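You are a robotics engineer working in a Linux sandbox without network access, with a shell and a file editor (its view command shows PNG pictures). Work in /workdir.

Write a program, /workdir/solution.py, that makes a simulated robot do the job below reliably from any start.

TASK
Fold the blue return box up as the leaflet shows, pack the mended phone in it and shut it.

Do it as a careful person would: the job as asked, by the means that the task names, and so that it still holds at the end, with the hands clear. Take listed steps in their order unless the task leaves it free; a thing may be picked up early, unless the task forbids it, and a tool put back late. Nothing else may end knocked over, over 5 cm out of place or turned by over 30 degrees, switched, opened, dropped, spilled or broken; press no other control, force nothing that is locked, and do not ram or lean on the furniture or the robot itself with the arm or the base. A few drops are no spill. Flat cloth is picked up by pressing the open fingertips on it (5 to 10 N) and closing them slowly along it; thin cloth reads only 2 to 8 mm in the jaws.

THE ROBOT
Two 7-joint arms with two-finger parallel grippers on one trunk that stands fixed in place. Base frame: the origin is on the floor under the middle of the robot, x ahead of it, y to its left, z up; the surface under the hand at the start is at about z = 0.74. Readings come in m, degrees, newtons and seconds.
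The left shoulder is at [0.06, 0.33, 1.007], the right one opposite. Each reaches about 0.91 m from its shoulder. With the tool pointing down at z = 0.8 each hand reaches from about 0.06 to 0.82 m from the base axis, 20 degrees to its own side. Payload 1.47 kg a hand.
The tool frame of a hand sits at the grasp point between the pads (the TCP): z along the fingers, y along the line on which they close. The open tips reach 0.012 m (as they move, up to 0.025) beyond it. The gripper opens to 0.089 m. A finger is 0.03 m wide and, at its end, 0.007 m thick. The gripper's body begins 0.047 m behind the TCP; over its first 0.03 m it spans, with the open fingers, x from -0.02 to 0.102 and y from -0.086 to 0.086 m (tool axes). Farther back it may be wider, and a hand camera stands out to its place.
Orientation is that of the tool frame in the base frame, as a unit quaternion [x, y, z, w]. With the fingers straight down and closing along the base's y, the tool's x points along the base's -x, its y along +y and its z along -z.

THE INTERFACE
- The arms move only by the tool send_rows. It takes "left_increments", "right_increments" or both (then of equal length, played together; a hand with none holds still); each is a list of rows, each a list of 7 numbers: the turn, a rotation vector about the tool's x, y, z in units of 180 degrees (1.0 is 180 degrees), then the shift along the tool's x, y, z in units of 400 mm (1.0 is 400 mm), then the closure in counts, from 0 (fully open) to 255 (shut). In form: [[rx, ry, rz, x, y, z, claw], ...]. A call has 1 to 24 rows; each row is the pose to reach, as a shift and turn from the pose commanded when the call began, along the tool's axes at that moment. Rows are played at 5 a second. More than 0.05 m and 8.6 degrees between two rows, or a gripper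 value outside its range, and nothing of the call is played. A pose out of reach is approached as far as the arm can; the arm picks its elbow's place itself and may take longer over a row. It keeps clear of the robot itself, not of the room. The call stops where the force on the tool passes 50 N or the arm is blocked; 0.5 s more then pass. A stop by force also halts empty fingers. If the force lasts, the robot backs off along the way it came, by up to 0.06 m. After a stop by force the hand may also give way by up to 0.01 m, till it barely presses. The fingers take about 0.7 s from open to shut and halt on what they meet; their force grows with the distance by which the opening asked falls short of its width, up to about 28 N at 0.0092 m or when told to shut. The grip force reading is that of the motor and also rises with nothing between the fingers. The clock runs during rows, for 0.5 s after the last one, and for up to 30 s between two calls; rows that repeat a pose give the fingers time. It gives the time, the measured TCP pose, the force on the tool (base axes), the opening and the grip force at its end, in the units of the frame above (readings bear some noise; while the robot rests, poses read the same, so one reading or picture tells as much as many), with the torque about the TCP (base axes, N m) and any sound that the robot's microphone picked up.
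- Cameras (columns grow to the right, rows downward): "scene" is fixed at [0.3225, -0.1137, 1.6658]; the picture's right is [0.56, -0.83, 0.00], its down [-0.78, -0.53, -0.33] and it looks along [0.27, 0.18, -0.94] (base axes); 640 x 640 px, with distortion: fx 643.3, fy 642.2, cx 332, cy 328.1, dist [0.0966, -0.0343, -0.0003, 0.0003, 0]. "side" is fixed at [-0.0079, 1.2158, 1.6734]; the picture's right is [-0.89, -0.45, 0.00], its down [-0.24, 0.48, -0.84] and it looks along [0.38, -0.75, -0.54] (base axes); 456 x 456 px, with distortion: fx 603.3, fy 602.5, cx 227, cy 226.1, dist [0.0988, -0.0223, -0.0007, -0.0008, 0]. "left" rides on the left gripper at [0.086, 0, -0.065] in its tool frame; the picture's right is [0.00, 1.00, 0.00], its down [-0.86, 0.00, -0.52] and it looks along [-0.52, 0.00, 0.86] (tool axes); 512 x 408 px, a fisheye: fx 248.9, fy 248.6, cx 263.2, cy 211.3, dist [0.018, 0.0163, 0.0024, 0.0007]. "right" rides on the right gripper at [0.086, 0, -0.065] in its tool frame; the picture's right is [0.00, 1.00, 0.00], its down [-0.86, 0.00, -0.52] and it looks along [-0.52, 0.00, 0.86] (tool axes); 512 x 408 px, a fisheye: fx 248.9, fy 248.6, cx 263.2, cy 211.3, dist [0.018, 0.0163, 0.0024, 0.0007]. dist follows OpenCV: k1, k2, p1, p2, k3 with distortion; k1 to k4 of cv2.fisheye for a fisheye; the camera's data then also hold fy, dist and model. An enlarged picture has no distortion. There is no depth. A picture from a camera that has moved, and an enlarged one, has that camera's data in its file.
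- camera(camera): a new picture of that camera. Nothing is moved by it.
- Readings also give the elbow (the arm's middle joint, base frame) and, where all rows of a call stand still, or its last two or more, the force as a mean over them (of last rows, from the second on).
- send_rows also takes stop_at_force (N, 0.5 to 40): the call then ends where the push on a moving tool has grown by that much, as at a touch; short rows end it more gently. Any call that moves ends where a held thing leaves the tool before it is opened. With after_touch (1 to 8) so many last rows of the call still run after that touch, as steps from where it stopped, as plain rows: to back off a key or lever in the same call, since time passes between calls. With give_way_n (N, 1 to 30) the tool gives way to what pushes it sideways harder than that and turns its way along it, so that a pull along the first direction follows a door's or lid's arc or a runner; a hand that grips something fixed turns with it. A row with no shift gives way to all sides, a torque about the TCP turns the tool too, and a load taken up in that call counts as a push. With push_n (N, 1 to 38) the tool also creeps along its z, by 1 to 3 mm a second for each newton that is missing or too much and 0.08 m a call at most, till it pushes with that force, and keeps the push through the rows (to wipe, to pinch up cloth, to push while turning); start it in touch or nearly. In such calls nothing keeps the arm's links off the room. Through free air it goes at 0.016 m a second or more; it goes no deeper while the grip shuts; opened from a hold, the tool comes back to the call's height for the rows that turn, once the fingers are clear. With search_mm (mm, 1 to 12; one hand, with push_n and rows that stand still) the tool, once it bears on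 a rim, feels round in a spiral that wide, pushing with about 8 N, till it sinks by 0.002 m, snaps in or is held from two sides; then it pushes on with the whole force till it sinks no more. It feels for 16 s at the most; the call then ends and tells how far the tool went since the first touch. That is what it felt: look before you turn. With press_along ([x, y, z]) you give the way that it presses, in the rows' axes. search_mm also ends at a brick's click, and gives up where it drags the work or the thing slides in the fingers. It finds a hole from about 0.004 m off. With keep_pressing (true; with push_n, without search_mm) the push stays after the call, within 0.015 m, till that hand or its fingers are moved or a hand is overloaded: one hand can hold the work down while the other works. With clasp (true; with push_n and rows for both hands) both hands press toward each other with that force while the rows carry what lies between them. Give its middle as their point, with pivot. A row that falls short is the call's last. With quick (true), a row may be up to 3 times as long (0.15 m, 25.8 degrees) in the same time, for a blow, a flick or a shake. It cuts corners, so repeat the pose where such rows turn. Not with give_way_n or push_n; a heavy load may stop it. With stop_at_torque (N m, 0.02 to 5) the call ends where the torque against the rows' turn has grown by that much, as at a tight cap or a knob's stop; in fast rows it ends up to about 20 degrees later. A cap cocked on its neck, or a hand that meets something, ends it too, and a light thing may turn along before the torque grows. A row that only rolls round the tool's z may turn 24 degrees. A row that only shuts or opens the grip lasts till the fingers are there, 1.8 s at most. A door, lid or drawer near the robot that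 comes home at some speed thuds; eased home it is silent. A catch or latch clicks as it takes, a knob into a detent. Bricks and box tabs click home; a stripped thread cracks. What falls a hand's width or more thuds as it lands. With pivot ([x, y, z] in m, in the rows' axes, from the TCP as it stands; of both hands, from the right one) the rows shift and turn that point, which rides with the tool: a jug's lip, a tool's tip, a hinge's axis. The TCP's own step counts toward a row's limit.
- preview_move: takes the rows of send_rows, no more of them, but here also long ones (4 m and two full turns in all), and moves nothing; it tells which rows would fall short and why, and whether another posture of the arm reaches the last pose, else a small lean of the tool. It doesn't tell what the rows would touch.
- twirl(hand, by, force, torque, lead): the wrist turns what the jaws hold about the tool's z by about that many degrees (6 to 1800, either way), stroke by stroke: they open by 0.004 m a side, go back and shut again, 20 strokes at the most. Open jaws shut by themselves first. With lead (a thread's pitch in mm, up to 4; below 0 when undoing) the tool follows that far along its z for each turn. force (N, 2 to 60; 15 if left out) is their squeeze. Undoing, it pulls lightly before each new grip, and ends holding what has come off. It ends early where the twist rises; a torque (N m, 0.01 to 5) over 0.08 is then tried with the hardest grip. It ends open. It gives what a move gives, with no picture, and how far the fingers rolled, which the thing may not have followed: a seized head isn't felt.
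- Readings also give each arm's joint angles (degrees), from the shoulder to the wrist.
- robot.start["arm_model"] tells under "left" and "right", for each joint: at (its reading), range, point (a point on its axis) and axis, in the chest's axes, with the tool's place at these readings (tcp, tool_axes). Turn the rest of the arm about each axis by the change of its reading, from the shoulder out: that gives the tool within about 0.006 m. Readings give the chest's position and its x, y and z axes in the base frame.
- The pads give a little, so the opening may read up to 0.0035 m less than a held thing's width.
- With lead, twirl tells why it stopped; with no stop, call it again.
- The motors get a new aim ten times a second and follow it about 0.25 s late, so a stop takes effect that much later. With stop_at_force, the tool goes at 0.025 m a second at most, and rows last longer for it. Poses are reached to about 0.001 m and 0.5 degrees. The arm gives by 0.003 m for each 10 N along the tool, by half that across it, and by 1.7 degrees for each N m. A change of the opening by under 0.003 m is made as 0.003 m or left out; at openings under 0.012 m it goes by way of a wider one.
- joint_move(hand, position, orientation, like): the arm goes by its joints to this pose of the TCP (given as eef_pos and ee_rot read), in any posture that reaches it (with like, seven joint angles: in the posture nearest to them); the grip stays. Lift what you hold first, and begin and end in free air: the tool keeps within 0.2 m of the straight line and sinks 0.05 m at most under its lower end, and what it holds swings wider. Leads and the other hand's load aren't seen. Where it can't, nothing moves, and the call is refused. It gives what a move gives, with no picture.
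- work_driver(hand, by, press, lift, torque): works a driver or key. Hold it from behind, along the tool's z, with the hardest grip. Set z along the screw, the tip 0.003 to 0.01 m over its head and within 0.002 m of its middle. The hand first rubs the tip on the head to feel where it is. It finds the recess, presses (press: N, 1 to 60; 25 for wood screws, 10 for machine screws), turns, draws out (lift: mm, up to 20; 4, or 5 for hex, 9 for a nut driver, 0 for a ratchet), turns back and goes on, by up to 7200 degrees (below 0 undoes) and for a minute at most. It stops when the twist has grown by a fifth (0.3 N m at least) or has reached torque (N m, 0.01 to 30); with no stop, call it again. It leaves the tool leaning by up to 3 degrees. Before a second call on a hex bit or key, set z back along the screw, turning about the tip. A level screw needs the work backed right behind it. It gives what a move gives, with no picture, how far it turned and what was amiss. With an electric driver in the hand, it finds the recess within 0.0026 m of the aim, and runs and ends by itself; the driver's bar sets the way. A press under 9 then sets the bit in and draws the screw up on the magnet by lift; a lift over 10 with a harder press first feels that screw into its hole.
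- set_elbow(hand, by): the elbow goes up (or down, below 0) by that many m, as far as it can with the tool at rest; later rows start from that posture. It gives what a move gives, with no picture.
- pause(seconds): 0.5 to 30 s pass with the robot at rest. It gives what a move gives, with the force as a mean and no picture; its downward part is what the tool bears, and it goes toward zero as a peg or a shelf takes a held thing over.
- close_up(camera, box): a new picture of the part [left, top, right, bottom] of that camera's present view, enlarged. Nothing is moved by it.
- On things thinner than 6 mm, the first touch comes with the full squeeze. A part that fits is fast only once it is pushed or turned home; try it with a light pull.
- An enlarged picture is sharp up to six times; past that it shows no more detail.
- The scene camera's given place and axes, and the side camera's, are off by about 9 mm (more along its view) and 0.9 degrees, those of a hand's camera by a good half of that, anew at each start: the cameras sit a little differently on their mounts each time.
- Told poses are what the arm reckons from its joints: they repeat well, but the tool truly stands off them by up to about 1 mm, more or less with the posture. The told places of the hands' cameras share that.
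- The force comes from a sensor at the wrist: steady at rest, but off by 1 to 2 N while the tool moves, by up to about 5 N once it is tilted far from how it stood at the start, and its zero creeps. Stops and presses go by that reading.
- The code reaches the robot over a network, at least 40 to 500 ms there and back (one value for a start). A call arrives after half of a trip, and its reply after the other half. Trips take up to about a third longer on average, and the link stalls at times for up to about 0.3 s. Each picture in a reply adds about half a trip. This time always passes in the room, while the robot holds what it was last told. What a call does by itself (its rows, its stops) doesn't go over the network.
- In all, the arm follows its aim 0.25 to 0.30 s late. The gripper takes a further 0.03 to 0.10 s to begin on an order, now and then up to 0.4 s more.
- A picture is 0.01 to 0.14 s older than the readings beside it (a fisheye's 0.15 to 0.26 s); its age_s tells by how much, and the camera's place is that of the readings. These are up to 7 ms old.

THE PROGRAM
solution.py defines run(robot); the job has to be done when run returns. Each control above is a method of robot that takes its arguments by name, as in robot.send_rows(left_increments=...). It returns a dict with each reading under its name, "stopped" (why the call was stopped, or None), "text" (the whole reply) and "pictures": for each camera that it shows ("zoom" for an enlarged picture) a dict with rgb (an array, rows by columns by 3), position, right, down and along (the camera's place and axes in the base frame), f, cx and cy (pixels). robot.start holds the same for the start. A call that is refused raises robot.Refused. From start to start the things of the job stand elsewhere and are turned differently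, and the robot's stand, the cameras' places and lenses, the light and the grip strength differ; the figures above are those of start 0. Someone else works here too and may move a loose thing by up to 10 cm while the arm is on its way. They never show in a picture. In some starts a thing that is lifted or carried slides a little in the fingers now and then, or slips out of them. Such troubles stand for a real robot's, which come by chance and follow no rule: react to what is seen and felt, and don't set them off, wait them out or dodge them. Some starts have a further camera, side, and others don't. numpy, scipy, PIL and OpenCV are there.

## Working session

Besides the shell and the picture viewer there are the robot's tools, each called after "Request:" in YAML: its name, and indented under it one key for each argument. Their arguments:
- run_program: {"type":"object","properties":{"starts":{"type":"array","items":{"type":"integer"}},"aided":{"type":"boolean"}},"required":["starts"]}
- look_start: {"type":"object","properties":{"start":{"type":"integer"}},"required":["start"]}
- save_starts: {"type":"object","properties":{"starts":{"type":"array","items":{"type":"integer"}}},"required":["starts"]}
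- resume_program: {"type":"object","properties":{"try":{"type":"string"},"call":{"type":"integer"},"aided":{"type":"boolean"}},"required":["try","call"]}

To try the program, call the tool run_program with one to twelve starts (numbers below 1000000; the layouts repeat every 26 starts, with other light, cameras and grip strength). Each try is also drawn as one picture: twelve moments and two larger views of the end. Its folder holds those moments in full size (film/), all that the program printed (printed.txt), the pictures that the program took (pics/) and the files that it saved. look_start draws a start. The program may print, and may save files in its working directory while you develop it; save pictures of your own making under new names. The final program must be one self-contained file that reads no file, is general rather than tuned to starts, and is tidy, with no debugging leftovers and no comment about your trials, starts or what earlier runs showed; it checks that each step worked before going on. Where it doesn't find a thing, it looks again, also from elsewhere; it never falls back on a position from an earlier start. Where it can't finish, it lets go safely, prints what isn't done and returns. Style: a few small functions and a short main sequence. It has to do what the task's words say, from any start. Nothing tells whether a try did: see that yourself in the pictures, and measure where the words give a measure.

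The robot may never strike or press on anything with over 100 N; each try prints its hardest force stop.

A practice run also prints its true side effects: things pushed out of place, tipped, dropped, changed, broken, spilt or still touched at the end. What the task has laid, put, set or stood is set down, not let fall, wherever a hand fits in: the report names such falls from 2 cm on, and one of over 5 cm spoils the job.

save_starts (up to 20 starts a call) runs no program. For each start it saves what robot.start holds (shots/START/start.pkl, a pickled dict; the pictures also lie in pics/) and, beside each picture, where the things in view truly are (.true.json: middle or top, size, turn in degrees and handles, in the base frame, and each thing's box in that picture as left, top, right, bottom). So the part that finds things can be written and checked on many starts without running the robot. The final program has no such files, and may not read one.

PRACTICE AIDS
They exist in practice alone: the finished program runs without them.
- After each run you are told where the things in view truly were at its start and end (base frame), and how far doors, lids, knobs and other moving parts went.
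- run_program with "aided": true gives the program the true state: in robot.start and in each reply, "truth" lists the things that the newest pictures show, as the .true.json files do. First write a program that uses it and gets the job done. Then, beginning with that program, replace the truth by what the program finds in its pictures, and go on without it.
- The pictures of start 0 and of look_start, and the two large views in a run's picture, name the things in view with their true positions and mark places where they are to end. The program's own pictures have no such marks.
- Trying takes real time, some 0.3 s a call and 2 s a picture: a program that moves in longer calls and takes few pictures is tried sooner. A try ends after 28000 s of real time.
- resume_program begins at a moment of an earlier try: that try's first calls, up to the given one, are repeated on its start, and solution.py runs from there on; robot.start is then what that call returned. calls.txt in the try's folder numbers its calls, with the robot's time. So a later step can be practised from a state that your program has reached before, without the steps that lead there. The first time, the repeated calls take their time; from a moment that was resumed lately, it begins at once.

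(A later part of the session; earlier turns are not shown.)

```bash
cd /workdir && cat src/a_rig.py
```

```text
import itertools
import re
from contextlib import suppress

import cv2
import numpy as np
from scipy.spatial.transform import Rotation

TABLE = 740.0                      # all lengths are in mm, all angles in degrees
UP = np.array([0.0, 0.0, 1.0])
SIDE = {'left': 1, 'right': -1}
OTHER = {'left': 'right', 'right': 'left'}
WIDE = 88.8
MIDDLE = np.array([0.0, 45.0, 0.0])      # of the flat blank, in the box's frame
UNDER_SHOULDER = np.array([60.0, -330.0, TABLE])


class Trouble(Exception):
    """A move or a step did not work."""


def sin(a):
    return np.sin(np.radians(a))


def cos(a):
    return np.cos(np.radians(a))


def wrap(a, period=360):
    return (a + period / 2) % period - period / 2


def turn(axis, angle):
    return Rotation.from_rotvec(np.asarray(axis, float) * np.radians(angle)).as_matrix()


def pointing_down(heading):
    """Tool axes with the fingers down and the hand camera toward this heading."""
    return turn(UP, heading) @ np.diag([1.0, -1.0, -1.0])


def reach(width):
    """How far the fingertips stand beyond the TCP at this opening."""
    return np.interp(width, [0, 10, 20, 40, 60, 75, WIDE], [24.6, 25.1, 25.2, 24.1, 20.9, 16.8, 12.1])


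def tips_at(point, axes, width):
    """The pose (TCP, axes, opening) with the middle of the fingertips at this point."""
    return np.asarray(point, float) - axes[:, 2] * reach(width), axes, width


class Rig:
    """The two arms, driven by absolute poses."""

    def __init__(self, robot):
        self.robot, self.aim, self.clicks = robot, {}, 0
        self.note(robot.start)
        for hand in SIDE:
            self.aim[hand] = (*self.pose(hand), self.width(hand) * (self.width(hand) > 2))

    def note(self, reply):
        self.read = reply
        self.clicks += str(reply.get('heard')).count('click')
        return reply

    def pose(self, hand):
        return 1000 * np.array(self.read[hand + '_eef_pos']), Rotation.from_quat(self.read[hand + '_ee_rot']).as_matrix()

    def width(self, hand):
        return 1000 * self.read[hand + '_gripper_width']

    def force(self, hand):
        return np.array(self.read[hand + '_ft_force'])

    def tips(self, hand):
        point, axes = self.pose(hand)
        return point + axes[:, 2] * reach(self.width(hand))

    def settle(self, hand):
        self.aim[hand] = (*self.pose(hand), self.aim[hand][2])

    def bear(self, hand):
        """Reckon the commanded place of a hand under load from the measured one and the arm's give."""
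        self.aim[hand] = (self.pose(hand)[0] - self.force(hand) * [0.6, 0.6, 0.4], *self.aim[hand][1:])

    def steps(self, hand, way, step, swing, gape):
        out, (p0, r0, w0) = [], self.aim[hand]
        for p, r, w in way:
            spin = Rotation.from_matrix(r0.T @ r).as_rotvec()
            n = int(max(np.linalg.norm(p - p0) / step, np.degrees(np.linalg.norm(spin)) / swing, abs(w - w0) / gape)) + 1
            out += [(p0 + (p - p0) * k, r0 @ Rotation.from_rotvec(spin * k).as_matrix(), w0 + (w - w0) * k)
                    for k in np.arange(1, n + 1) / n]
            p0, r0, w0 = p, r, w
        return out

    def rows(self, hand, poses):
        p0, r0, _ = self.aim[hand]
        return [[*(Rotation.from_matrix(r0.T @ r).as_rotvec() / np.pi).tolist(), *(r0.T @ (p - p0) / 400).tolist(),
                 float(np.clip(255 * (1 - w / WIDE), 0, 255))] for p, r, w in poses]

    def move(self, ways, step=35, swing=8, gape=25, along=-UP, laden=False, **options):
        """Run each hand through its poses; gives the reason if the move ended early, and raises if it ran into something.

        Card that snaps away from the pads is reported as lost; that stops only a laden move."""
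        while True:
            runs = {hand: self.steps(hand, way, step, swing, gape) for hand, way in ways.items()}
            count = done = min(max(map(len, runs.values())), 24)
            part = {hand: (run + run[-1:] * count)[:count] for hand, run in runs.items()}
            if 'push_n' in options:
                options['press_along'] = (self.aim[next(iter(ways))][1].T @ along).tolist()
            stop = self.note(self.robot.send_rows(**{h + '_increments': self.rows(h, p) for h, p in part.items()}, **options))['stopped']
            for hand in part:
                self.aim[hand] = part[hand][-1]
            if stop and 'left the tool' in stop and not laden:
                done, stop = int(re.search(r'row (\d+)', stop).group(1)), None
            for hand in part:
                if self.read['stopped']:
                    self.aim[hand] = (*self.pose(hand), part[hand][done - 1][2])
                elif 'push_n' in options:
                    self.aim[hand] = (self.pose(hand)[0], *part[hand][-1][1:])
            if stop and re.search('blocked|its limit', stop):
                raise Trouble('an arm ran into something')
            if stop or not self.read['stopped'] and all(len(run) <= done for run in runs.values()):
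                return stop
            ways = {hand: run[done:] or run[-1:] for hand, run in runs.items()}

    def go(self, hand, *way, **options):
        return self.move({hand: way}, **options)

    def shifted(self, hand, by, width=None):
        point, axes, opening = self.aim[hand]
        return point + by, axes, opening if width is None else width

    def rest(self, hand):
        """Stand still in free air for a steady reading."""
        self.go(hand, *[self.aim[hand]] * 2)
        self.settle(hand)

    def rise(self, hands, by):
        """Lift the hands off whatever they press on."""
        ways = {hand: [self.shifted(hand, UP * by)] for hand in hands}
        for _ in range(2):
            self.move(ways, step=20)
            for hand in hands:
                self.settle(hand)

    def heading(self, hand):
        """Where the hand camera points, counted along the wrist's free range."""
        axes = self.aim[hand][1]
        upright = Rotation.align_vectors([-UP], [axes[:, 2]])[0].apply(axes[:, 0])
        middle = -20 * SIDE[hand]
        return middle + wrap(np.degrees(np.arctan2(upright[1], upright[0])) - middle)

    def swing(self, hand, point, heading, width):
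        """Poses that take the fingertips to a point while the wrist turns to a heading."""
        start, begin = self.aim[hand][0], self.heading(hand)
        goal = tips_at(point, pointing_down(heading), width)[0]
        n = int(abs(heading - begin) / 45) + 1
        return [(start + (goal - start) * k, pointing_down(begin + (heading - begin) * k), width)
                for k in np.arange(1, n + 1) / n]


class Box:
    """The box's frame: the middle of its floor on the table, x along its length, y toward the lid."""

    def __init__(self, x, y, yaw, state=()):
        self.centre, self.yaw, self.axes = np.array([x, y, TABLE]), yaw, turn(UP, yaw)
        self.state, self.angles = state, dict(zip(STATE, state))

    def height(self, point):
        """How far this point of the flat blank is off the table."""
        return CARD.place(self.state, [point])[0, 2] - TABLE

    def at(self, points):
        return self.centre + np.asarray(points, float) @ self.axes.T

    def local(self, points):
        return (np.asarray(points, float) - self.centre) @ self.axes


class Lane:
    """One hand's view of a box that lies about square to the robot.

    s runs from the box's middle out to the hand's own side, v away from the robot and z up."""

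    def __init__(self, box, hand, v=0, skew=None):
        self.box, self.hand, self.v = box, hand, v
        self.skew = wrap(box.yaw, 90) if skew is None else skew
        self.ahead = turn(UP, self.skew)[:, 0]
        self.out = SIDE[hand] * turn(UP, self.skew)[:, 1]

    def pose(self, s, z, lean=0, width=0, pad=0, v=None, pitch=0):
        """Fingertips at (s, z), the tool leaning outward; pad +1 or -1 puts the outer or inner pad there."""
        axes = turn(np.cross(UP, self.ahead), pitch) @ turn(np.cross(UP, self.out), lean) @ pointing_down(self.skew)
        across = -axes[:, 1] * SIDE[self.hand]
        point = self.box.centre + self.out * s + self.ahead * (self.v if v is None else v) + UP * z
        return tips_at(point - across * pad * width / 2, axes, width)

    def crosswise(self, s, z, lean, width, v):
        """Like pose, with the jaws closing along v and the hand camera inward."""
        axes = turn(np.cross(UP, self.out), lean) @ pointing_down(self.skew - 90 * SIDE[self.hand])
        return tips_at(self.box.centre + self.out * s + self.ahead * v + UP * z, axes, width)

    def tilted(self, pose, angle, about=(-56.4, 49.8)):
        """A pose swung toward the robot about a hinge that runs along s through (v, z)."""
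        hinge, axes = self.box.centre + self.ahead * about[0] + UP * about[1], turn(np.cross(self.ahead, UP), angle)
        return hinge + axes @ (pose[0] - hinge), axes @ pose[1], pose[2]

    def where(self, rig, pad=0):
        """(s, z) of the fingertips as measured."""
        point = rig.tips(self.hand) - rig.pose(self.hand)[1][:, 1] * SIDE[self.hand] * pad * rig.width(self.hand) / 2
        return (point - self.box.centre) @ self.out, point[2] - TABLE


def resting_place(hand):
    return np.array([450, 230 * SIDE[hand], TABLE + 230])


def park(rig, shoulder, depth=500):
    """Set both arms' postures at their resting places.

    The right shoulder is turned so that the elbow keeps off the room's wall in the work to come at this depth."""
    shoulder = float(shoulder + 0.13 * (depth - 500))
    for hand, like in (('left', [-26, -18, 36, 127, 11, 68, 5]), ('right', [shoulder, -14, 13.5 - 0.9 * shoulder, 127, 2, 67, 14])):
        point, axes, _ = tips_at(resting_place(hand), pointing_down(0), 0)
        rig.note(rig.robot.joint_move(hand=hand, position=(point / 1000).tolist(), like=like,
                                      orientation=Rotation.from_matrix(axes).as_quat().tolist()))
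        rig.settle(hand)


def at_work(rig):
    return [hand for hand in SIDE if np.linalg.norm(rig.tips(hand) - resting_place(hand)) > 20]


def withdraw(rig):
    """Let go, back off and bring both hands to their resting places."""
    hands = at_work(rig)
    for hand in hands:
        with suppress(Trouble):
            gripping = rig.width(hand) > rig.aim[hand][2] + 1.5
            if gripping:
                rig.go(hand, rig.shifted(hand, 0, 62), gape=10)
            if rig.tips(hand)[2] < TABLE + 200:
                rig.go(hand, rig.shifted(hand, -(100 if gripping else 50) * rig.aim[hand][1][:, 2]), step=25)
                rig.settle(hand)
    if hands:
        with suppress(Trouble):
            rig.move({hand: rig.swing(hand, [*rig.tips(hand)[:2], TABLE + 230], rig.heading(hand), rig.aim[hand][2]) for hand in hands})
            rig.move({hand: rig.swing(hand, resting_place(hand), 0, 0) for hand in hands})
    for hand in hands:
        rig.settle(hand)
```

```bash
cd /workdir && cat src/b_blank.py src/b_eyes.py
```

```text
def cut_blank():
    """The panels of the flat blank by name: parent, direction and distance of the hinge, and outline."""
    def both(half):
        return half + [(-x, y) for x, y in half[::-1]]

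    panels = {
        'floor': (None, None, 0, both([(99.8, -57.9), (99.8, 57.9)])),
        'front wall': ('floor', (0, -1), 56.4, both([(4, -94.5), (9, -98.5), (11, -105), (96.5, -105), (96.5, -55)])),
        'back wall': ('floor', (0, 1), 56.4, both([(96.5, 55), (96.5, 106.2)])),
        'lid': ('back wall', (0, 1), 104.7, both([(89, 103.5), (89, 217)])),
        'tuck flap': ('lid', (0, 1), 214.3, both([(83.7, 213), (83.7, 239), (79.5, 249.5), (71.5, 256.5), (62, 259.3)]))}
    ear = [(95, 60), (145, 60), (149, 64), (149, 87.5), (124, 101.7), (95, 103.3)]
    for side, sign in (('left', -1), ('right', 1)):
        for name, parent, hinge, outline in (
                ('front ear', 'front wall', 95, [(x, -y) for x, y in ear]),
                ('back ear', 'back wall', 95, ear),
                ('outer wall', 'floor', 98.3, [(97, -58.4), (148.2, -58.4), (148.2, 58.4), (97, 58.4)]),
                ('wall top', side + ' outer wall', 146.2, [(144.9, -54.5), (154.7, -54.5), (154.7, 54.5), (144.9, 54.5)]),
                ('inner wall', side + ' wall top', 153.2, [(152, -54.4), (201.7, -51.7), (201.7, 51.7), (152, 54.4)]),
                ('lid wing', 'lid', 87, [(86, 107.2), (99, 111.7), (113, 126.6), (127.6, 155.5), (127.6, 196.4), (86, 210.6)])):
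            panels[f'{side} {name}'] = (parent, (sign, 0), hinge, [(sign * x, y) for x, y in outline])
    return panels


PANELS = cut_blank()
NAMES = list(PANELS)
STATE = ['x', 'y', 'z', 'yaw', 'tilt', 'roll'] + NAMES[1:]


class Card:
    """The blank as a jointed model; its state gives the floor's place and the angle of each other panel's hinge."""

    def __init__(self):
        self.masks = np.zeros((len(NAMES), 600, 600), np.uint8)
        self.turned_by = np.zeros((len(NAMES), len(NAMES) + 2), bool)
        self.turned_by[:, :3] = True
        borders = []
        for k, (parent, _, _, outline) in enumerate(PANELS.values()):
            outline = np.array(outline, np.float32)
            cv2.fillPoly(self.masks[k], [np.int32((outline + 300) * 16)], 1, shift=4)
            if parent:
                self.turned_by[k] = self.turned_by[NAMES.index(parent)]
                self.turned_by[k, k + 2] = True
            for a, b in zip(outline, np.roll(outline, -1, axis=0)):
                length = np.linalg.norm(b - a)
                outward = np.array([b[1] - a[1], a[0] - b[0]]) / length * np.sign(cv2.contourArea(outline, True))
                borders += [(k, *(a + (b - a) * s / length), *outward) for s in np.arange(length % 5 / 2 + 2.5, length - 2, 5)]
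        borders = np.array(borders)
        self.owner, self.border, self.outward = borders[:, 0].astype(int), borders[:, 1:3], borders[:, 3:]
        self.cut = ~self.covers((self.border + 1.5 * self.outward)[None]).any(0)
        grid = np.mgrid[-300:300:8, -300:300:8].reshape(2, -1).T
        self.inside = grid[self.covers(grid[None]).any(0)]

    def covers(self, points):
        """For each panel, whether it covers these points of the flat blank."""
        index = np.clip(np.rint(points + 300), 0, 599).astype(int)
        return self.masks[np.arange(len(NAMES))[:, None], index[..., 1], index[..., 0]] > 0

    def fold(self, state):
        """Each panel's axes and origin, and each joint's axis and pivot."""
        origin, level = state[:3] + 1.5 * UP, turn(UP, state[3])
        back, axes = origin + 56.4 * level[:, 1], level @ turn([-1, 0, 0], state[4]) @ turn([0, 1, 0], state[5])
        frames, joints = [(axes, back - 56.4 * axes[:, 1])], [(UP, origin), (-level[:, 0], back), (axes[:, 1], back)]
        for (parent, way, distance, _), angle in zip(list(PANELS.values())[1:], state[6:]):
            axes, origin = frames[NAMES.index(parent)]
            axis, pivot = axes @ [way[1], -way[0], 0], origin + axes[:, :2] @ way * distance
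            swing = turn(axis, angle)
            frames.append((swing @ axes, pivot + swing @ (origin - pivot)))
            joints.append((axis, pivot))
        return [np.array(column) for column in (*zip(*frames), *zip(*joints))]

    def place(self, state, points):
        """Where points of the flat blank are in this state."""
        axes, origins, _, _ = self.fold(state)
        points = np.asarray(points, float)
        owner = self.covers(points[None]).argmax(0)
        return np.einsum('nij,nj->ni', axes[owner, :, :2], points) + origins[owner]

    def contour(self, view, axes, origins):
        """The border points at which this view should show blue ending: points, outward normals, owners, mm a pixel."""
        eyes = np.einsum('pji,pj->pi', axes, view.eye - origins)
        faces = 1.5 * np.sign(eyes[:, 2])
        own = axes[self.owner]
        points = np.einsum('nij,nj->ni', own, np.c_[self.border, faces[self.owner]]) + origins[self.owner]
        outward = np.einsum('nij,nj->ni', own[:, :, :2], self.outward)
        rays = points - view.eye
        normals = np.cross(rays, np.cross(outward, own[:, :, 2]))
        normals *= (np.sign((normals * outward).sum(1)) / np.linalg.norm(normals, axis=1))[:, None]
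        scale = np.linalg.norm(rays, axis=1) / view.lens['f']

        def depths(pixels):
            ways = (rays + pixels * scale[:, None] * normals) @ axes
            far = (faces - eyes[:, 2])[:, None] / ways[..., 2]
            hit = self.covers(eyes[:, None, :2] + far[..., None] * ways[..., :2])
            return np.where(hit & (far > 0), far, np.inf)

        inner, outer = depths(-3), depths(3).min(0)
        brown = self.cut & ((outward * rays).sum(1) < 0) & (np.abs((own[:, :, 2] * normals).sum(1)) > 0.8 * scale)
        bare = inner[self.owner, np.arange(len(points))] < inner.min(0) + 0.002
        keep = bare & (np.isinf(outer) | brown & (outer > 1.02)) & view.sees(points)
        return points[keep], normals[keep], self.owner[keep], scale[keep]


CARD = Card()


CAMERAS = ['scene', 'left', 'right']
BLEED = {'scene': 0.12, 'left': 0.45, 'right': 0.45}      # pixels by which the bright table eats into the dark card
MOUNT_LEEWAY = {'scene': [10, 10, 15, 1, 1, 1], 'left': [5, 5, 5, 0.6, 0.6, 0.6], 'right': [5, 5, 5, 0.6, 0.6, 0.6]}
FLAT_LEEWAY = np.r_[50, 50, 0.05, 20, 0.02, 0.02, np.full(len(NAMES) - 1, 0.05)]
LEEWAY = np.r_[20, 20, 0.3, 10, 0.5, 0.3, np.full(len(NAMES) - 1, 2.5)]
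SPANS = (16, 11, 7, 4, 3, 2)


def colour_cast(picture):
    """The tinge of a camera and of the light, from the bright part of a picture that shows mostly the pale table."""
    pixels = picture['rgb'].reshape(-1, 3)
    pixels = pixels[pixels.max(1) < 250]
    white = np.median(pixels[pixels.sum(1) > np.percentile(pixels.sum(1), 70)], axis=0)
    return white / white.mean()


class View:
    """One picture, with its colours and its camera's place corrected."""

    def __init__(self, camera, picture, cast, mount):
        self.camera, self.lens = camera, picture
        red, green, blue = cv2.split(cv2.GaussianBlur(np.float32(picture['rgb'] / cast), (0, 0), 0.7))
        self.tint, self.blue = blue - red, (blue - red) / (red + green + blue + 30)
        self.red = (red - np.maximum(green, blue)) / (red + green + blue + 30)
        self.mount(mount)

    def mount(self, correction):
        axes = np.array([self.lens[axis] for axis in ('right', 'down', 'along')])
        self.eye = 1000 * np.array(self.lens['position']) + correction[:3] @ axes
        self.axes = turn(correction[3:], 1).T @ axes

    def project(self, points):
        x, y, z = np.moveaxis((points - self.eye) @ self.axes.T, -1, 0)
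        k, radius = self.lens['dist'], np.hypot(x, y) + 1e-9
        angle = np.minimum(np.arctan2(radius, z), 1.5)
        if self.lens['model'] == 'fisheye':
            bent = angle * np.polyval([*k[::-1], 1], angle ** 2)
            x, y = x * bent / radius, y * bent / radius
        else:
            square = np.minimum(np.tan(angle), 1) ** 2
            x, y, bend = x * square ** 0.5 / radius, y * square ** 0.5 / radius, np.polyval([k[4], k[1], k[0], 1], square)
            x, y = (x * bend + 2 * k[2] * x * y + k[3] * (square + 2 * x * x),
                    y * bend + 2 * k[3] * x * y + k[2] * (square + 2 * y * y))
        return np.stack([self.lens['f'] * x + self.lens['cx'], self.lens['fy'] * y + self.lens['cy']], -1)

    def sees(self, points):
        pixels, size = self.project(points), np.array(self.blue.shape[::-1])
        lit = self.lens['model'] != 'fisheye' or np.linalg.norm(pixels - size / 2, axis=-1) < 0.52 * size[0]
        return np.all((pixels > 4) & (pixels < size - 5), axis=-1) & lit

    def sample(self, image, pixels):
        return cv2.remap(image, pixels.astype(np.float32), None, cv2.INTER_LINEAR, borderMode=cv2.BORDER_REPLICATE)

    def edges(self, points, normals, scale, span):
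        """How far along its normal the blue ends at each point, within about span; nan where it does not."""
        if not len(points):
            return np.zeros(0)
        step, offsets = np.maximum(scale, span / 9), np.arange(-12, 13)
        start = self.project(points)
        pixels = start[:, None] + offsets[:, None] * (self.project(points + normals * step[:, None]) - start)[:, None]
        tint, blue = self.sample(self.tint, pixels), self.sample(self.blue, pixels)
        fall = tint[:, 1:-3] - tint[:, 3:-1]
        ends = (blue[:, :-4] > 0.12) & (blue[:, 4:] < np.minimum(0.5 * blue[:, :-4], blue[:, :-4] - 0.1))
        ends = ends[:, 1:-1] & (fall[:, 1:-1] >= np.maximum(fall[:, :-2], fall[:, 2:])) & (fall[:, 1:-1] > 4)
        best = np.where(ends, np.abs(offsets[3:-3]), 99).argmin(1)
        before, peak, after = (fall[np.arange(len(best)), best + k] for k in range(3))
        found = (best - 9 + 0.5 * (after - before) / (2 * peak - before - after + 1e-6).clip(1e-6)) * step + BLEED[self.camera] * scale
        return np.where(ends.any(1) & (np.abs(found) < np.maximum(span, 2 * scale)), found, np.nan)


def agreement(views, state, span):
    """How many of the model's border points lie on an edge in these views, and how many there are."""
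    axes, origins, _, _ = CARD.fold(state)
    hits = count = 0
    for view in views:
        points, normals, _, scale = CARD.contour(view, axes, origins)
        off = view.edges(points, normals, scale, 2 * span)
        hits, count = hits + np.nansum(np.exp(-(off / np.maximum(span, scale)) ** 2)), count + len(off)
    return hits, count


def equations(views, state, span):
    """The normal equations that draw the model onto the edges, for a change of the state and of the mounts."""
    axes, origins, joints, pivots = CARD.fold(state)
    normal = pull = 0
    for view in views:
        points, normals, owner, scale = CARD.contour(view, axes, origins)
        off = view.edges(points, normals, scale, span)
        points, normals, owner, scale, off = (a[np.isfinite(off)] for a in (points, normals, owner, scale, off))
        mounts = np.zeros((len(off), len(CAMERAS), 6))
        twist = np.radians(np.cross(normals, points - view.eye))
        mounts[:, CAMERAS.index(view.camera)] = np.c_[-normals @ view.axes.T, twist @ view.axes.T]
        turns = np.radians(np.einsum('nji,ni->nj', np.cross(joints, points[:, None] - pivots), normals)) * CARD.turned_by[owner]
        slope = np.c_[normals, turns, mounts.reshape(len(off), 6 * len(CAMERAS))]
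        spread = np.hypot(0.5 * scale, span / 5)
        weight = 0.2 / (spread ** 2 + off ** 2 / 2) / (1 + (off / spread / 3) ** 2)
        normal, pull = normal + slope.T @ (weight[:, None] * slope), pull + slope.T @ (weight * off)
    return normal, pull


def fit(views, state, leeway, spans, mounts=None):
    """Fit the model to the views, looking for edges within each span in turn; given mounts, these are corrected too."""
    guess, size = np.r_[state, np.zeros(6 * len(CAMERAS))], len(state)
    leeway = np.r_[leeway, np.concatenate([MOUNT_LEEWAY[camera] if mounts else np.full(6, 1e-4) for camera in CAMERAS])]
    values = guess.copy()
    for span in spans:
        normal, pull = equations(views, values[:size], span)
        values += np.linalg.solve(normal + np.diag(leeway ** -2), pull + (guess - values) / leeway ** 2)
        if mounts:
            mounts.update(zip(CAMERAS, values[size:].reshape(-1, 6)))
            for view in views:
                view.mount(mounts[view.camera])
    return values[:size]


def search(views, state):
    """The few places on the table where the model, folded as it is, covers most blue."""
    cell, corner = 6, np.array([0, -560, TABLE])
    grid = np.stack([*np.mgrid[:190, :190] * cell, np.zeros((190, 190))], -1) + corner
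    shape = CARD.place(np.r_[np.zeros(6), state[6:]], CARD.inside)
    levels = np.rint(shape[:, 2] / 24)
    maps = {level: np.mean([(view.sample(view.blue, view.project(grid + 24 * level * UP)) > 0.12) * view.sees(grid + 24 * level * UP)
                            for view in views], axis=0, dtype=np.float32) for level in np.unique(levels)}
    found = []
    for yaw in range(-180, 180, 6):
        cells, cover = np.rint(shape @ turn(UP, yaw)[:2].T / cell).astype(int) + 50, 0
        for level, blue in maps.items():
            stamp = np.zeros((101, 101), np.float32)
            np.add.at(stamp, tuple(cells[levels == level].T), 1)
            cover = cover + cv2.filter2D(blue, -1, stamp, borderType=cv2.BORDER_CONSTANT)
        found.append((cover.max(), *grid.reshape(-1, 3)[cover.argmax()], yaw))
    peaks = [this for k, this in enumerate(found) if this >= max(found[k - 1], found[(k + 1) % len(found)])]
    return [np.r_[place[1:], 0, 0, state[6:]] for place in sorted(peaks, reverse=True)[:4]]


def merit(views, state):
    hits, count = agreement(views, state, 1.5)
    return hits - 0.3 * count


def share(views, state, span=1.5):
    hits, count = agreement(views, state, span)
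    return hits / (count + 20)


def follow(views, state, changes):
    """The model fitted to the views, with each expected change tried as done, part done and not done."""
    goal, leeway = state.copy(), LEEWAY.copy()
    groups = [[STATE.index(name) for name in change] for change in changes]
    for group, change in zip(groups, changes):
        goal[group], leeway[group] = list(change.values()), 12
    best = fit(views, goal, leeway, SPANS)
    for group in groups:
        trials = [(merit(views, best) + 5, best)]
        for k in (0, 0.35, 0.7, 1.2):
            start = np.r_[best[:4], np.where(leeway > 10, best, goal)[4:]]
            start[group] = (state + k * (goal - state))[group]
            trial = fit(views, start, leeway, SPANS)
            trials.append((merit(views, trial), trial))
        best = max(trials, key=lambda trial: trial[0])[1]
    return best


def red_slabs(view):
    """The red patches on the table in this view: how far each is from the phone's size, its middle and its heading."""
    cell, corner = 1.5, np.array([100, -520, TABLE + 10])
    grid = np.stack([*np.mgrid[:560, :620] * cell, np.zeros((560, 620))], -1) + corner
    red = ((view.sample(view.red, view.project(grid)) > 0.14) & view.sees(grid)).astype(np.uint8)
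    red = cv2.morphologyEx(red, cv2.MORPH_CLOSE, np.ones((7, 7)))
    for outline in cv2.findContours(red, cv2.RETR_EXTERNAL, cv2.CHAIN_APPROX_SIMPLE)[0]:
        corners = cv2.boxPoints(cv2.minAreaRect(outline))[:, ::-1] * cell + corner[:2]
        short, long = sorted((corners[1] - corners[0], corners[2] - corners[1]), key=np.linalg.norm)
        misfit = abs(np.linalg.norm(long) - 119) + 2 * abs(np.linalg.norm(short) - 51)
        yield misfit, np.r_[corners.mean(0), TABLE], np.degrees(np.arctan2(long[1], long[0]))


class Eyes:
    """Keeps track of the box and the phone with the scene camera and the two hand cameras."""

    def __init__(self, rig):
        self.rig, self.state, self.changes, self.relapses = rig, np.zeros(len(STATE)), [], []
        self.mounts = {camera: np.zeros(6) for camera in CAMERAS}
        self.casts = {camera: colour_cast(rig.robot.start['pictures'][camera]) for camera in CAMERAS}
        self.lay = self.seen = None

    def look(self, cameras=CAMERAS):
        self.rig.note(self.rig.robot.pause(seconds=0.5))
        return [View(camera, self.rig.robot.camera(camera=camera)['pictures'][camera], self.casts[camera], self.mounts[camera])
                for camera in cameras]

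    def look_from(self, hand, point, heading):
        self.rig.go(hand, *self.rig.swing(hand, point, heading, 0))
        return self.look([hand])

    def find_blank(self, views):
        return max((fit(views, place, FLAT_LEEWAY, SPANS) for place in search(views, self.state)), key=lambda state: merit(views, state))

    def calibrate(self):
        """Find the flat blank, and from several views of it how the cameras really sit."""
        park(self.rig, 12)
        first = self.look(['scene'])
        for _ in range(3):
            self.mounts, views = {camera: np.zeros(6) for camera in CAMERAS}, []
            x, y, _ = CARD.place(self.find_blank(self.look(['scene'])), [MIDDLE[:2]])[0]
            for hand, side in SIDE.items():
                for ahead, out, height, heading in ((-130, 130, 170, 90), (25, 150, 110, 45), (15, 0, 200, 0), (-110, -10, 130, -80)):
                    views += self.look_from(hand, [np.clip(x, 400, 700) + ahead, y / 3 + out * side, TABLE + height], heading * side)
                withdraw(self.rig)
                park(self.rig, 12)
            views += self.look(['scene'])
            self.state = fit(views, self.find_blank(views[-1:]), FLAT_LEEWAY, (60, 50, 40, 30, 22, *SPANS, 2), self.mounts)
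            if min(share([view], self.state) for view in views) > 0.35:
                first[0].mount(self.mounts['scene'])
                self.lay = CARD.place(self.find_blank(first), [MIDDLE[:2]])[0]
                return
        raise Trouble('the blank was not found')

    def expect(self, *changes):
        """Note what the moves should do to the box, for the next look to test."""
        self.changes += changes

    def doubt(self):
        """After a move that was cut short, let the next look test whether the folds seen last have sprung back."""
        self.changes = self.relapses + self.changes

    def track(self, views):
        """The state that fits these views best: near the last one, or else anywhere on the table."""
        state = follow(views, self.state, self.changes)
        if share(views, state) < 0.55:
            expected = {name: value for change in self.changes for name, value in change.items()}
            folded = np.array([expected.get(name, value) for name, value in zip(STATE, self.state)])
            places = [fit(views, place, LEEWAY, SPANS) for place in search(views, folded) if abs(wrap(place[3] - folded[3])) < 120]
            place = max([state] + places, key=lambda place: merit(views, place))
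            hinges = [change for change in self.changes if 'x' not in change]
            state = max(state, follow(views, np.r_[place[:4], self.state[4:]], hinges), key=lambda state: merit(views, state))
        return state

    def box(self):
        """The box as it is now; where it is not made out, hands that are free look at it from close by."""
        if self.seen and self.seen[0] is self.rig.read:
            return self.seen[1]
        views = self.look()
        state = self.track(views)
        if share(views, state) < 0.3 and not at_work(self.rig):
            views = self.look(['scene'])
            for hand, side in SIDE.items():
                views += self.look_from(hand, np.r_[self.state[:2], TABLE] + [0, 130 * side, 260], 0)
            withdraw(self.rig)
            state = self.track(views)
        if share(views, state) < 0.3:
            raise Trouble('the box was lost from sight')
        self.relapses = [{name: self.state[STATE.index(name)] for name in change} for change in self.changes if 'x' not in change]
        for name in ['x', 'y', 'yaw', *(name for change in self.changes for name in change)]:
            self.state[STATE.index(name)] = state[STATE.index(name)]
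        self.changes, self.seen = [], (self.rig.read, Box(state[0], state[1], wrap(state[3]), state))
        return self.seen[1]

    def phone(self):
        """The phone's middle on the table and the heading of its long side."""
        views = self.look()
        for lookout in (np.r_[self.state[:2], TABLE] + [20, -40, 240], [400, -250, TABLE + 240], [620, -200, TABLE + 240], None):
            misfit, *found = min((slab for view in views for slab in red_slabs(view)), key=lambda slab: slab[0], default=[99])
            if misfit < 40:
                return found
            if lookout is not None:
                withdraw(self.rig)
                views = self.look_from('right', lookout, 0)
        raise Trouble('the phone was not found')
```

```bash
cd /workdir && cat src/c_place.py src/d_fold.py src/f_pack.py
```

```text
def stroke(rig, eyes, box, by, shift):
    """Press two fingertips on the flat blank and turn and slide it about its middle."""
    middle, arms = box.at(MIDDLE), {}
    ring = 24 * np.array([[cos(a), sin(a)] for a in range(0, 360, 45)])
    for hand in SIDE:
        outward = SIDE[hand] * turn(UP, -by / 2)[:, 1]
        arms[hand] = next(r * outward for r in range(125, 0, -5)
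                          if CARD.covers((box.local(middle + r * outward)[:2] + ring)[None]).any(0).sum() == len(ring) or r <= 80)

    def pose(hand, angle, slide, z=3):
        return tips_at(middle + slide + turn(UP, angle) @ arms[hand] + UP * z, pointing_down(angle - by / 2), 0)

    rig.move({hand: [pose(hand, 0, 0, 45)] for hand in SIDE})
    if np.linalg.norm(eyes.box().at(MIDDLE) - middle) > 8:
        return
    rig.move({hand: [pose(hand, 0, 0, 12), pose(hand, 0, 0, 4)] for hand in SIDE})
    with suppress(Trouble):
        rig.move({hand: [pose(hand, 0, 0)] * 4 + [pose(hand, a, 0) for a in np.linspace(0, by, 7)[1:]] + [pose(hand, by, shift)] * 2
                  for hand in SIDE}, step=5, push_n=5, stop_at_force=35)
    log(rig, f'stroke {by:.0f} {shift} F={rig.force("left")[2]:.1f} {rig.force("right")[2]:.1f}', None, 'x')
    rig.rise(SIDE, 45)


def is_square(box, depth):
    return abs(box.yaw) < 5 and np.linalg.norm(box.at(MIDDLE) - [depth, 50, TABLE]) < 18


def square_up(rig, eyes, depth):
    """Bring the flat blank in front of the robot with its lid to the left."""
    park(rig, 4, depth)
    for _ in range(10):
        box = eyes.box()
        if is_square(box, depth):
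            return
        shift = np.array([depth, 50, TABLE]) - box.at(MIDDLE)
        stroke(rig, eyes, box, np.clip(-1.6 * box.yaw, -60, 60) * (np.linalg.norm(shift) < 45), 1.2 * shift)


def phone_pose(point, heading, z, width):
    """Fingertips at this height across the phone."""
    return tips_at([point[0], point[1], TABLE + z], pointing_down(heading), max(width, 50))[:2] + (width,)


def draw_nearer(rig, point):
    """Press a fingertip on a phone that lies too far out to be gripped, and slide it toward the right shoulder."""
    distance = np.linalg.norm(point - UNDER_SHOULDER)
    away = (point - UNDER_SHOULDER) / distance
    axes = turn(np.cross(away, UP), (distance - 660) / 4.3) @ pointing_down(np.degrees(np.arctan2(away[1], away[0])))

    def pose(out, z):
        return tips_at(UNDER_SHOULDER + away * out + UP * z, axes, 0)

    rig.go('right', pose(distance, 110), pose(distance + 10, 32))
    rig.go('right', *[pose(distance + 10, 32)] * 8, pose(660, 32), step=12, push_n=4)
    log(rig, 'drawn', Lane(Box(*point[:2], 0), 'right'), 'x')
    rig.rise(['right'], 45)


def hover(rig, eyes):
    """Bring the open fingers over the phone, wherever it gets to meanwhile; gives its middle and heading."""
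    point, seen = eyes.phone()
    for _ in range(6):
        aim, heading = point, 10 + wrap(seen - 10, 180)
        in_reach = np.linalg.norm(aim - UNDER_SHOULDER) < 700
        rig.go('right', rig.shifted('right', UP * max(TABLE + 110 - rig.tips('right')[2], 0)))
        if in_reach:
            rig.go('right', phone_pose(aim, heading, 110, 84), phone_pose(aim, heading, 60, 84))
        else:
            draw_nearer(rig, aim)
        point, seen = eyes.phone()
        if in_reach and np.linalg.norm(point - aim) < 10 and abs(wrap(seen - heading, 180)) < 10:
            return point, heading + wrap(seen - heading, 180)
    raise Trouble('the phone does not lie still within reach')


def take_phone(rig, eyes):
    """Grip the phone across its middle and lift it just off the table."""
    point, heading = hover(rig, eyes)
    rig.go('right', phone_pose(point, heading, 26, 84))
    if rig.go('right', phone_pose(point, heading, 5, 84), stop_at_force=5) and rig.tips('right')[2] > TABLE + 13:
        raise Trouble('the fingers do not get down beside the phone')
    rig.go('right', phone_pose(point, heading, 5, 56), *[phone_pose(point, heading, 5, 30)] * 2, gape=10)
    rig.go('right', phone_pose(point, heading, 17, 30), step=8, laden=True)
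    log(rig, f'phone {rig.width("right"):.1f}', Lane(Box(*point[:2], 0), 'right'), 'x')
    if not 44 < rig.width('right') < 54:
        raise Trouble('the phone is not in the fingers')


def set_phone(rig, way, floor):
    """Carry the phone through these (point, heading, height) and set it down on a floor of this height."""
    point, heading, _ = way[-1]
    lost = rig.go('right', *[phone_pose(*stop, 30) for stop in way], phone_pose(point, heading, floor + 17, 30), step=25, laden=True)
    if lost or rig.width('right') < 44:
        raise Trouble('the phone slipped out of the fingers')
    rig.go('right', phone_pose(point, heading, floor + 2, 30), stop_at_force=2.5)
    log(rig, 'set down', Lane(Box(*point[:2], 0), 'right'), 'x')


def is_clear(phone):
    point, heading = phone
    return point[1] + 59 * abs(sin(heading)) + 25 * abs(cos(heading)) < -240


def clear_phone(rig, eyes, depth):
    """Lay the phone to the right of the room that the blank needs."""
    park(rig, 6)
    take_phone(rig, eyes)
    set_phone(rig, [(np.array([depth + 20, -295, TABLE]), 0, 17)], 0)


def hold(rig, lane, s, force, lean, above):
    """Keep the card pressed on the table with shut fingertips."""
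    hand = lane.hand
    rig.go(hand, lane.pose(s, 75, lean), lane.pose(s, above, lean))
    toward = np.array([60, 330 * SIDE[hand], 0]) - rig.tips(hand) * [1, 1, 0]
    if above > 9:
        rig.go(hand, *[rig.aim[hand]] * 8, push_n=force / 2)
    rig.go(hand, *[rig.aim[hand]] * 9, push_n=force, keep_pressing=True, along=0.4 * toward / np.linalg.norm(toward) - UP)
    log(rig, 'hold', lane, K)


def raise_edge(rig, lane, edge, force, path):
    """Catch a flat panel's edge with one finger pad and swing it up, so that it stays a little raised.

    The path gives how far inward and upward the pad goes, and the tool's lean."""
    hand = lane.hand

    def pad(s, z, lean=6):
        return lane.pose(s, z, lean, 45, 1)

    rig.go(hand, pad(edge + 8, 80), pad(edge + 8, 7), step=25)
    rig.rest(hand)
    zero, z = rig.force(hand), -1
    for _ in range(6):
        rig.go(hand, *[pad(edge + 8, z)] * 3, step=4)
        excess = (rig.force(hand) - zero)[2] - 3
        log(rig, f'table {z:.1f}', lane, K, 1)
        if abs(excess) < 1.5:
            break
        z += excess / 2
    s = edge - force / 2
    for _ in range(6):
        rig.go(hand, *[pad(s, z)] * 3, step=3)
        felt = rig.force(hand) - zero
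        missing = force + 0.3 * felt[2] - felt @ lane.out
        log(rig, f'edge {s:.1f}', lane, K, 1)
        if missing < 1:
            break
        s -= min(missing * 0.7, 3.5)
    z = lane.where(rig, 1)[1]
    rig.go(hand, *[pad(s - inward, z + up, lean) for inward, up, lean in path], step=7)
    log(rig, 'lifted', lane, K, 1)
    s, z = lane.where(rig, 1)
    rig.go(hand, pad(s + 20, z + 12, 30), lane.pose(edge + 25, max(z + 12, 50), 35), step=15)


def slip_under(rig, lane, edge, depth, lean):
    """Put the shut fingertips under a raised edge."""
    rig.go(lane.hand, lane.pose(edge + 25, 55, lean), lane.pose(edge + 20, 18, lean), step=20)
    rig.settle(lane.hand)
    rig.go(lane.hand, lane.pose(edge + 18, 6, lean), step=10)
    log(rig, 'rest', lane, K)
    rig.go(lane.hand, lane.pose(edge - depth, 6, lean), step=8)


def behind(lane, hinge, radius, angle, lean, base=1.5):
    """The pose in which the shut fingertips bear on the outside of a panel that stands at this angle."""
    return lane.pose(hinge + radius * cos(angle) + 1.5 * sin(angle) + 6.5 * cos(lean),
                     base + radius * sin(angle) - 1.5 * cos(angle) - 6.5 * sin(lean), lean)


def crease(rig, lane, angle, lean, radius):
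    """Push an upright long wall over to this angle, let the fold set, and back away."""
    hand, goal = lane.hand, behind(lane, 56.4, radius, angle, lean)
    rig.go(hand, behind(lane, 56.4, radius, 85, lean), step=12)
    rig.go(hand, *[behind(lane, 56.4, radius, a, lean) for a in np.linspace(85, angle, 20)], goal, step=10)
    for _ in range(4):
        log(rig, 'over', lane, K)
        lag = goal[0] - rig.pose(hand)[0]
        if np.linalg.norm(lag) < 1.2:
            break
        rig.go(hand, *[rig.shifted(hand, lag)] * 2, step=4)
    rig.note(rig.robot.pause(seconds=12))
    log(rig, 'held', lane, K)
    rig.go(hand, *[behind(lane, 56.4, radius, a, lean) for a in (125, 105, 90)], lane.pose(112, 35, lean), step=12)


def raise_front(rig, eyes):
    """Prise the front edge off the table, then overbend the front wall so that it stands by itself."""
    box = eyes.box()
    left, right = Lane(box, 'left', -32), Lane(box, 'right', -32)
    park(rig, 10, box.centre[0])
    if box.angles['front wall'] < 35:
        hold(rig, left, 82, 18, 15, 9)
        raise_edge(rig, right, 104.5, 6, ((3, 28, 10), (10.5, 55, 15), (23, 80, 19), (35, 96, 23), (48, 110, 26)))
        eyes.expect({'tilt': 11, 'back wall': 11})
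        box = eyes.box()
        left, right = Lane(box, 'left', -32), Lane(box, 'right', -32)
        if box.height((40, -104)) < 15:
            raise Trouble('the front edge slipped off the finger')
        slip_under(rig, right, 104.5, 10, 35)
        rig.rise(['left'], 45)
        hold(rig, left, -8, 15, 35, 25)
    else:
        hold(rig, left, -8, 15, 35, 25)
        slip_under(rig, right, 104.5, 0, 35)
    rig.go('right', *[behind(right, 56.4, 36, a, 35) for a in (35, 50, 65, 80)], step=10)
    eyes.expect({'front wall': 70}, {'tilt': 4})
    crease(rig, Lane(eyes.box(), 'right', -32), 150, 35, 36)
    eyes.expect({'front wall': 88, 'left front ear': -18, 'right front ear': -18}, {'tilt': 13})


def raise_back(rig, eyes):
    """Swing the lid up and overbend the back wall so that it stands by itself."""
    box = eyes.box()
    left, right = Lane(box, 'left', -15), Lane(box, 'right', -15)
    park(rig, -6, box.centre[0])
    rig.move({'left': [left.pose(290, 120, 35)], 'right': [right.pose(120, 100, 30), right.pose(15, 100, 15)]})
    hold(rig, right, 16, 13, 15, 25)
    eyes.expect({'tilt': 0})
    box = eyes.box()
    left = Lane(box, 'left', -15)
    if box.angles['back wall'] < 45:
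        slip_under(rig, left, 260, 14, 45)
        angles = 8, 15, 22, 30, 40, 50, 60, 70, 80, 88
        rig.go('left', *[behind(left, 56.4, np.interp(a, [60, 88], [186, 165]), a, 50) for a in angles], step=25)
        log(rig, 'lid up', left, K)
        eyes.expect({'back wall': 80, 'lid': 9})
        left = Lane(eyes.box(), 'left', -15)
    else:
        rig.go('left', left.pose(230, 45, 48), left.pose(112, 30, 48), behind(left, 56.4, 49, 55, 48), step=20)
    crease(rig, left, 138, 48, 49)
    rig.go('left', left.pose(230, 45, 48), step=25)
    eyes.expect({'back wall': 77}, {'lid': -21})


def swivel(rig, eyes, box, goal):
    """Slide and turn the box to the goal by the wall that the right hand holds."""
    by, (point, axes, _) = wrap(goal.yaw - box.yaw), rig.aim['right']
    eyes.expect({'x': goal.centre[0], 'y': goal.centre[1], 'yaw': box.angles['yaw'] + by})
    rig.go('right', *[(box.centre + k * (goal.centre - box.centre) + turn(UP, k * by) @ (point - box.centre), turn(UP, k * by) @ axes, 0)
                      for k in np.linspace(0, 1, 13)[1:]], step=25)


def is_at(box, goal):
    return abs(wrap(box.yaw - goal.yaw)) < 6 and np.linalg.norm(box.centre - goal.centre) < 22


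def turn_by_front(rig, eyes, goal):
    """Take the upright front wall from above and turn the box by it."""
    box = eyes.box()
    grip, axes = box.at((-60, -58, 18)), pointing_down(box.yaw)
    park(rig, 2, box.centre[0])
    rig.go('right', *rig.swing('right', grip + 75 * UP, box.yaw, 45))
    rig.go('right', tips_at(grip, axes, 45), step=20)
    rig.go('right', tips_at(grip, axes, 0), gape=12)
    log(rig, f'pinched {rig.width("right"):.1f}', None, K)
    swivel(rig, eyes, box, goal)


def take_lid(rig, lane, height):
    """Pinch the lid from above as it leans, this far up from its hinge."""
    def pose(s, d, width):
        return lane.tilted(lane.crosswise(s, 49.8 + d, 20, width, -56.4), -lane.box.angles['lid'])

    rig.go(lane.hand, *rig.swing(lane.hand, lane.pose(110, 240, v=-100)[0], lane.skew - 90 * SIDE[lane.hand], 62))
    rig.go(lane.hand, pose(60, 180, 62), pose(35, height, 62), step=25)
    log(rig, 'astride', lane, K)
    rig.go(lane.hand, pose(35, height, 0), gape=10)
    log(rig, f'lid held {rig.width(lane.hand):.1f}', lane, K)


def fold_wing(rig, eyes, hand):
    """Sweep the lid's wing on this hand's side in well past square, while the other hand holds the lid."""
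    box = eyes.box()
    lane = Lane(box, hand)

    def pose(s, inward, d=64):
        return lane.tilted(lane.pose(87 + s, 49.8 + d, 45, v=inward - 56.4), -box.angles['lid'])

    park(rig, -30 if hand == 'right' else -7, box.centre[0])
    eyes.expect({part(hand, 'lid wing'): 86}, {'lid': -21})
    take_lid(rig, Lane(box, OTHER[hand]), 100)
    rig.go(hand, *rig.swing(hand, lane.pose(200, 190, v=-100)[0], lane.skew, 0))
    rig.go(hand, pose(75, -35, 80), pose(26, -32), step=25)
    path = ((26, -5), (24, 10), (17, 24), (6, 33), (-8, 35), (-18, 35), (-25, 34))
    rig.go(hand, *[pose(*p) for p in path], step=10)
    log(rig, 'wing', lane, K)
    rig.note(rig.robot.pause(seconds=10))
    rig.go(hand, *[pose(*p) for p in path[:2:-1]], pose(30, 33), pose(70, 33, 85), step=12)
    log(rig, 'off', lane, K)


def bend_flap(rig, eyes):
    """Lay the lid back by its flap, which bends the flap forward."""
    box = eyes.box()
    lane, tilt = Lane(box, 'left'), -box.angles['lid']
    park(rig, -7, box.centre[0])
    hold_side(rig, Lane(box, 'right', 25))
    eyes.expect({'lid': -37, 'tuck flap': 53})
    take_lid(rig, lane, 122)
    upright = lane.tilted(rig.aim['left'], -tilt)

    def pose(lid, flap):
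        return lane.tilted(lane.tilted(upright, -flap, (-56.4, 159.4)), lid)

    rig.go('left', *[pose(tilt + (68 - tilt) * k, 105 * k) for k in np.linspace(0, 1, 16)[1:]], step=12)
    log(rig, 'flap', lane, K)
    rig.note(rig.robot.pause(seconds=6))
    rig.go('left', pose(60, 88), pose(52, 72), pose(43, 55), step=12)


def turn_by_side(rig, eyes, goal):
    box = eyes.box()
    park(rig, -22, box.centre[0])
    hold_side(rig, Lane(box, 'right', 25, box.yaw - 90))
    swivel(rig, eyes, box, goal)


def is_packed(phone, box):
    x, y, _ = box.local(phone[0])
    along, across = abs(cos(phone[1] - box.yaw)), abs(sin(phone[1] - box.yaw))
    return abs(x) + 59 * along + 25 * across < 87 and abs(y) + 59 * across + 25 * along < 50


def pack_phone(rig, eyes):
    park(rig, 1, eyes.box().centre[0])
    take_phone(rig, eyes)
    box = eyes.box()
    set_phone(rig, [(box.at((0, y, 0)), box.yaw, z) for y, z in ((-150, 17), (-120, 70), (2, 70))], 3)


def lift_lid(rig, box):
    """Bring the lid up past upright while the other hand pinches the front wall."""
    left, right = Lane(box, 'left'), Lane(box, 'right', -35)
    rig.move({'right': [right.pose(57, 100, 0, 40), right.pose(57, 20, 0, 40)],
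              'left': [left.pose(220, 170, 45), left.pose(175, 95, 55)]}, step=25)
    rig.go('right', right.pose(56.4, 20, 0, 0), right.pose(56.4, 17, 0, 0), gape=10)
    log(rig, 'front pinched', right, K)
    rig.go('left', *[behind(left, 60, 90, a, np.interp(a, [40, 90], [55, 40]), 49.6) for a in np.linspace(32, 118, 10)], step=15)
    log(rig, 'lid', left, K)
    rig.note(rig.robot.pause(seconds=4))
    rig.go('left', behind(left, 60, 90, 90, 40, 49.6), left.pose(110, 120, 40), left.pose(90, 36, 40), step=20)
    rig.go('right', right.pose(56.4, 20, 0, 30))
    rig.go('right', right.pose(56.4, 75, 0, 30), right.pose(120, 200, 0, 50))
    log(rig, 'lid up', left, K)


def tuck_pose(lane, lid, flap, radius=27, width=36):
    """The pose with the outer fingertip this far down the flap and the inner one on the lid; the lid's angle is over level."""
    slope = lid - flap
    s = 109.6 * cos(lid) + radius * cos(slope) - 1.5 * sin(slope)
    z = 109.6 * sin(lid) + radius * sin(slope) + 1.5 * cos(slope)
    depth = 1.5 + s * sin(lid) - z * cos(lid)
    lean = max(np.degrees(np.arcsin(min(depth / width, 1))) - lid, 0) if lid < 60 else 0
    return lane.pose(s - 59, z + 49.8, lean, width, 1)


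def press_lid(rig, lane, s):
    """Press the lid home with one fingertip and let its fold set."""
    rig.go('right', lane.pose(s, 68, 0, 50, -1), *[lane.pose(s, 46, 0, 50, -1)] * 3, step=4)
    log(rig, 'press', lane, K, -1)
    rig.note(rig.robot.pause(seconds=15))
    rig.go('right', lane.pose(s, 70, 0, 50, -1), step=5)
    log(rig, 'shut', lane, K, -1)


def tuck_flap(rig, box):
    """Lower the lid with its flap curled in behind the front wall, and press it shut."""
    left, right = Lane(box, 'left'), Lane(box, 'right', -35)
    rig.go('left', left.pose(63, 36, 40), step=10)
    rig.go('right', right.pose(20, 230, 0, 36), tuck_pose(right, 88, 30), step=25)
    way = ((80, 55), (70, 77), (62, 92), (55, 103), (48, 112), (42, 119), (36, 123), (30, 126), (25, 126), (21, 123),
           (17, 116, 24), (13, 106, 17), (10, 98, 11))
    rig.go('right', *[tuck_pose(right, *stage) for stage in way], step=7)
    log(rig, 'tucked', right, K, 1)
    s, z = right.where(rig, -1)
    rig.go('right', right.pose(s, z - 2, 0, 50, -1), gape=4, swing=5)
    press_lid(rig, right, s + 3)


def shut_box(rig, eyes):
    box, shut = eyes.box(), {'lid': 91, 'tuck flap': 88}
    park(rig, 2, box.centre[0])
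    if box.angles['lid'] < 25:
        eyes.expect({'lid': 4}, {'tuck flap': 45})
        lift_lid(rig, box)
        box = eyes.box()
        eyes.expect(shut)
        tuck_flap(rig, box)
    elif box.angles['lid'] > 70:
        eyes.expect(shut)
        rig.go('right', Lane(box, 'right', -35).pose(25, 110, 0, 50, -1))
        press_lid(rig, Lane(box, 'right', -35), 25)
    else:
        raise Trouble('the flap missed the box')
```

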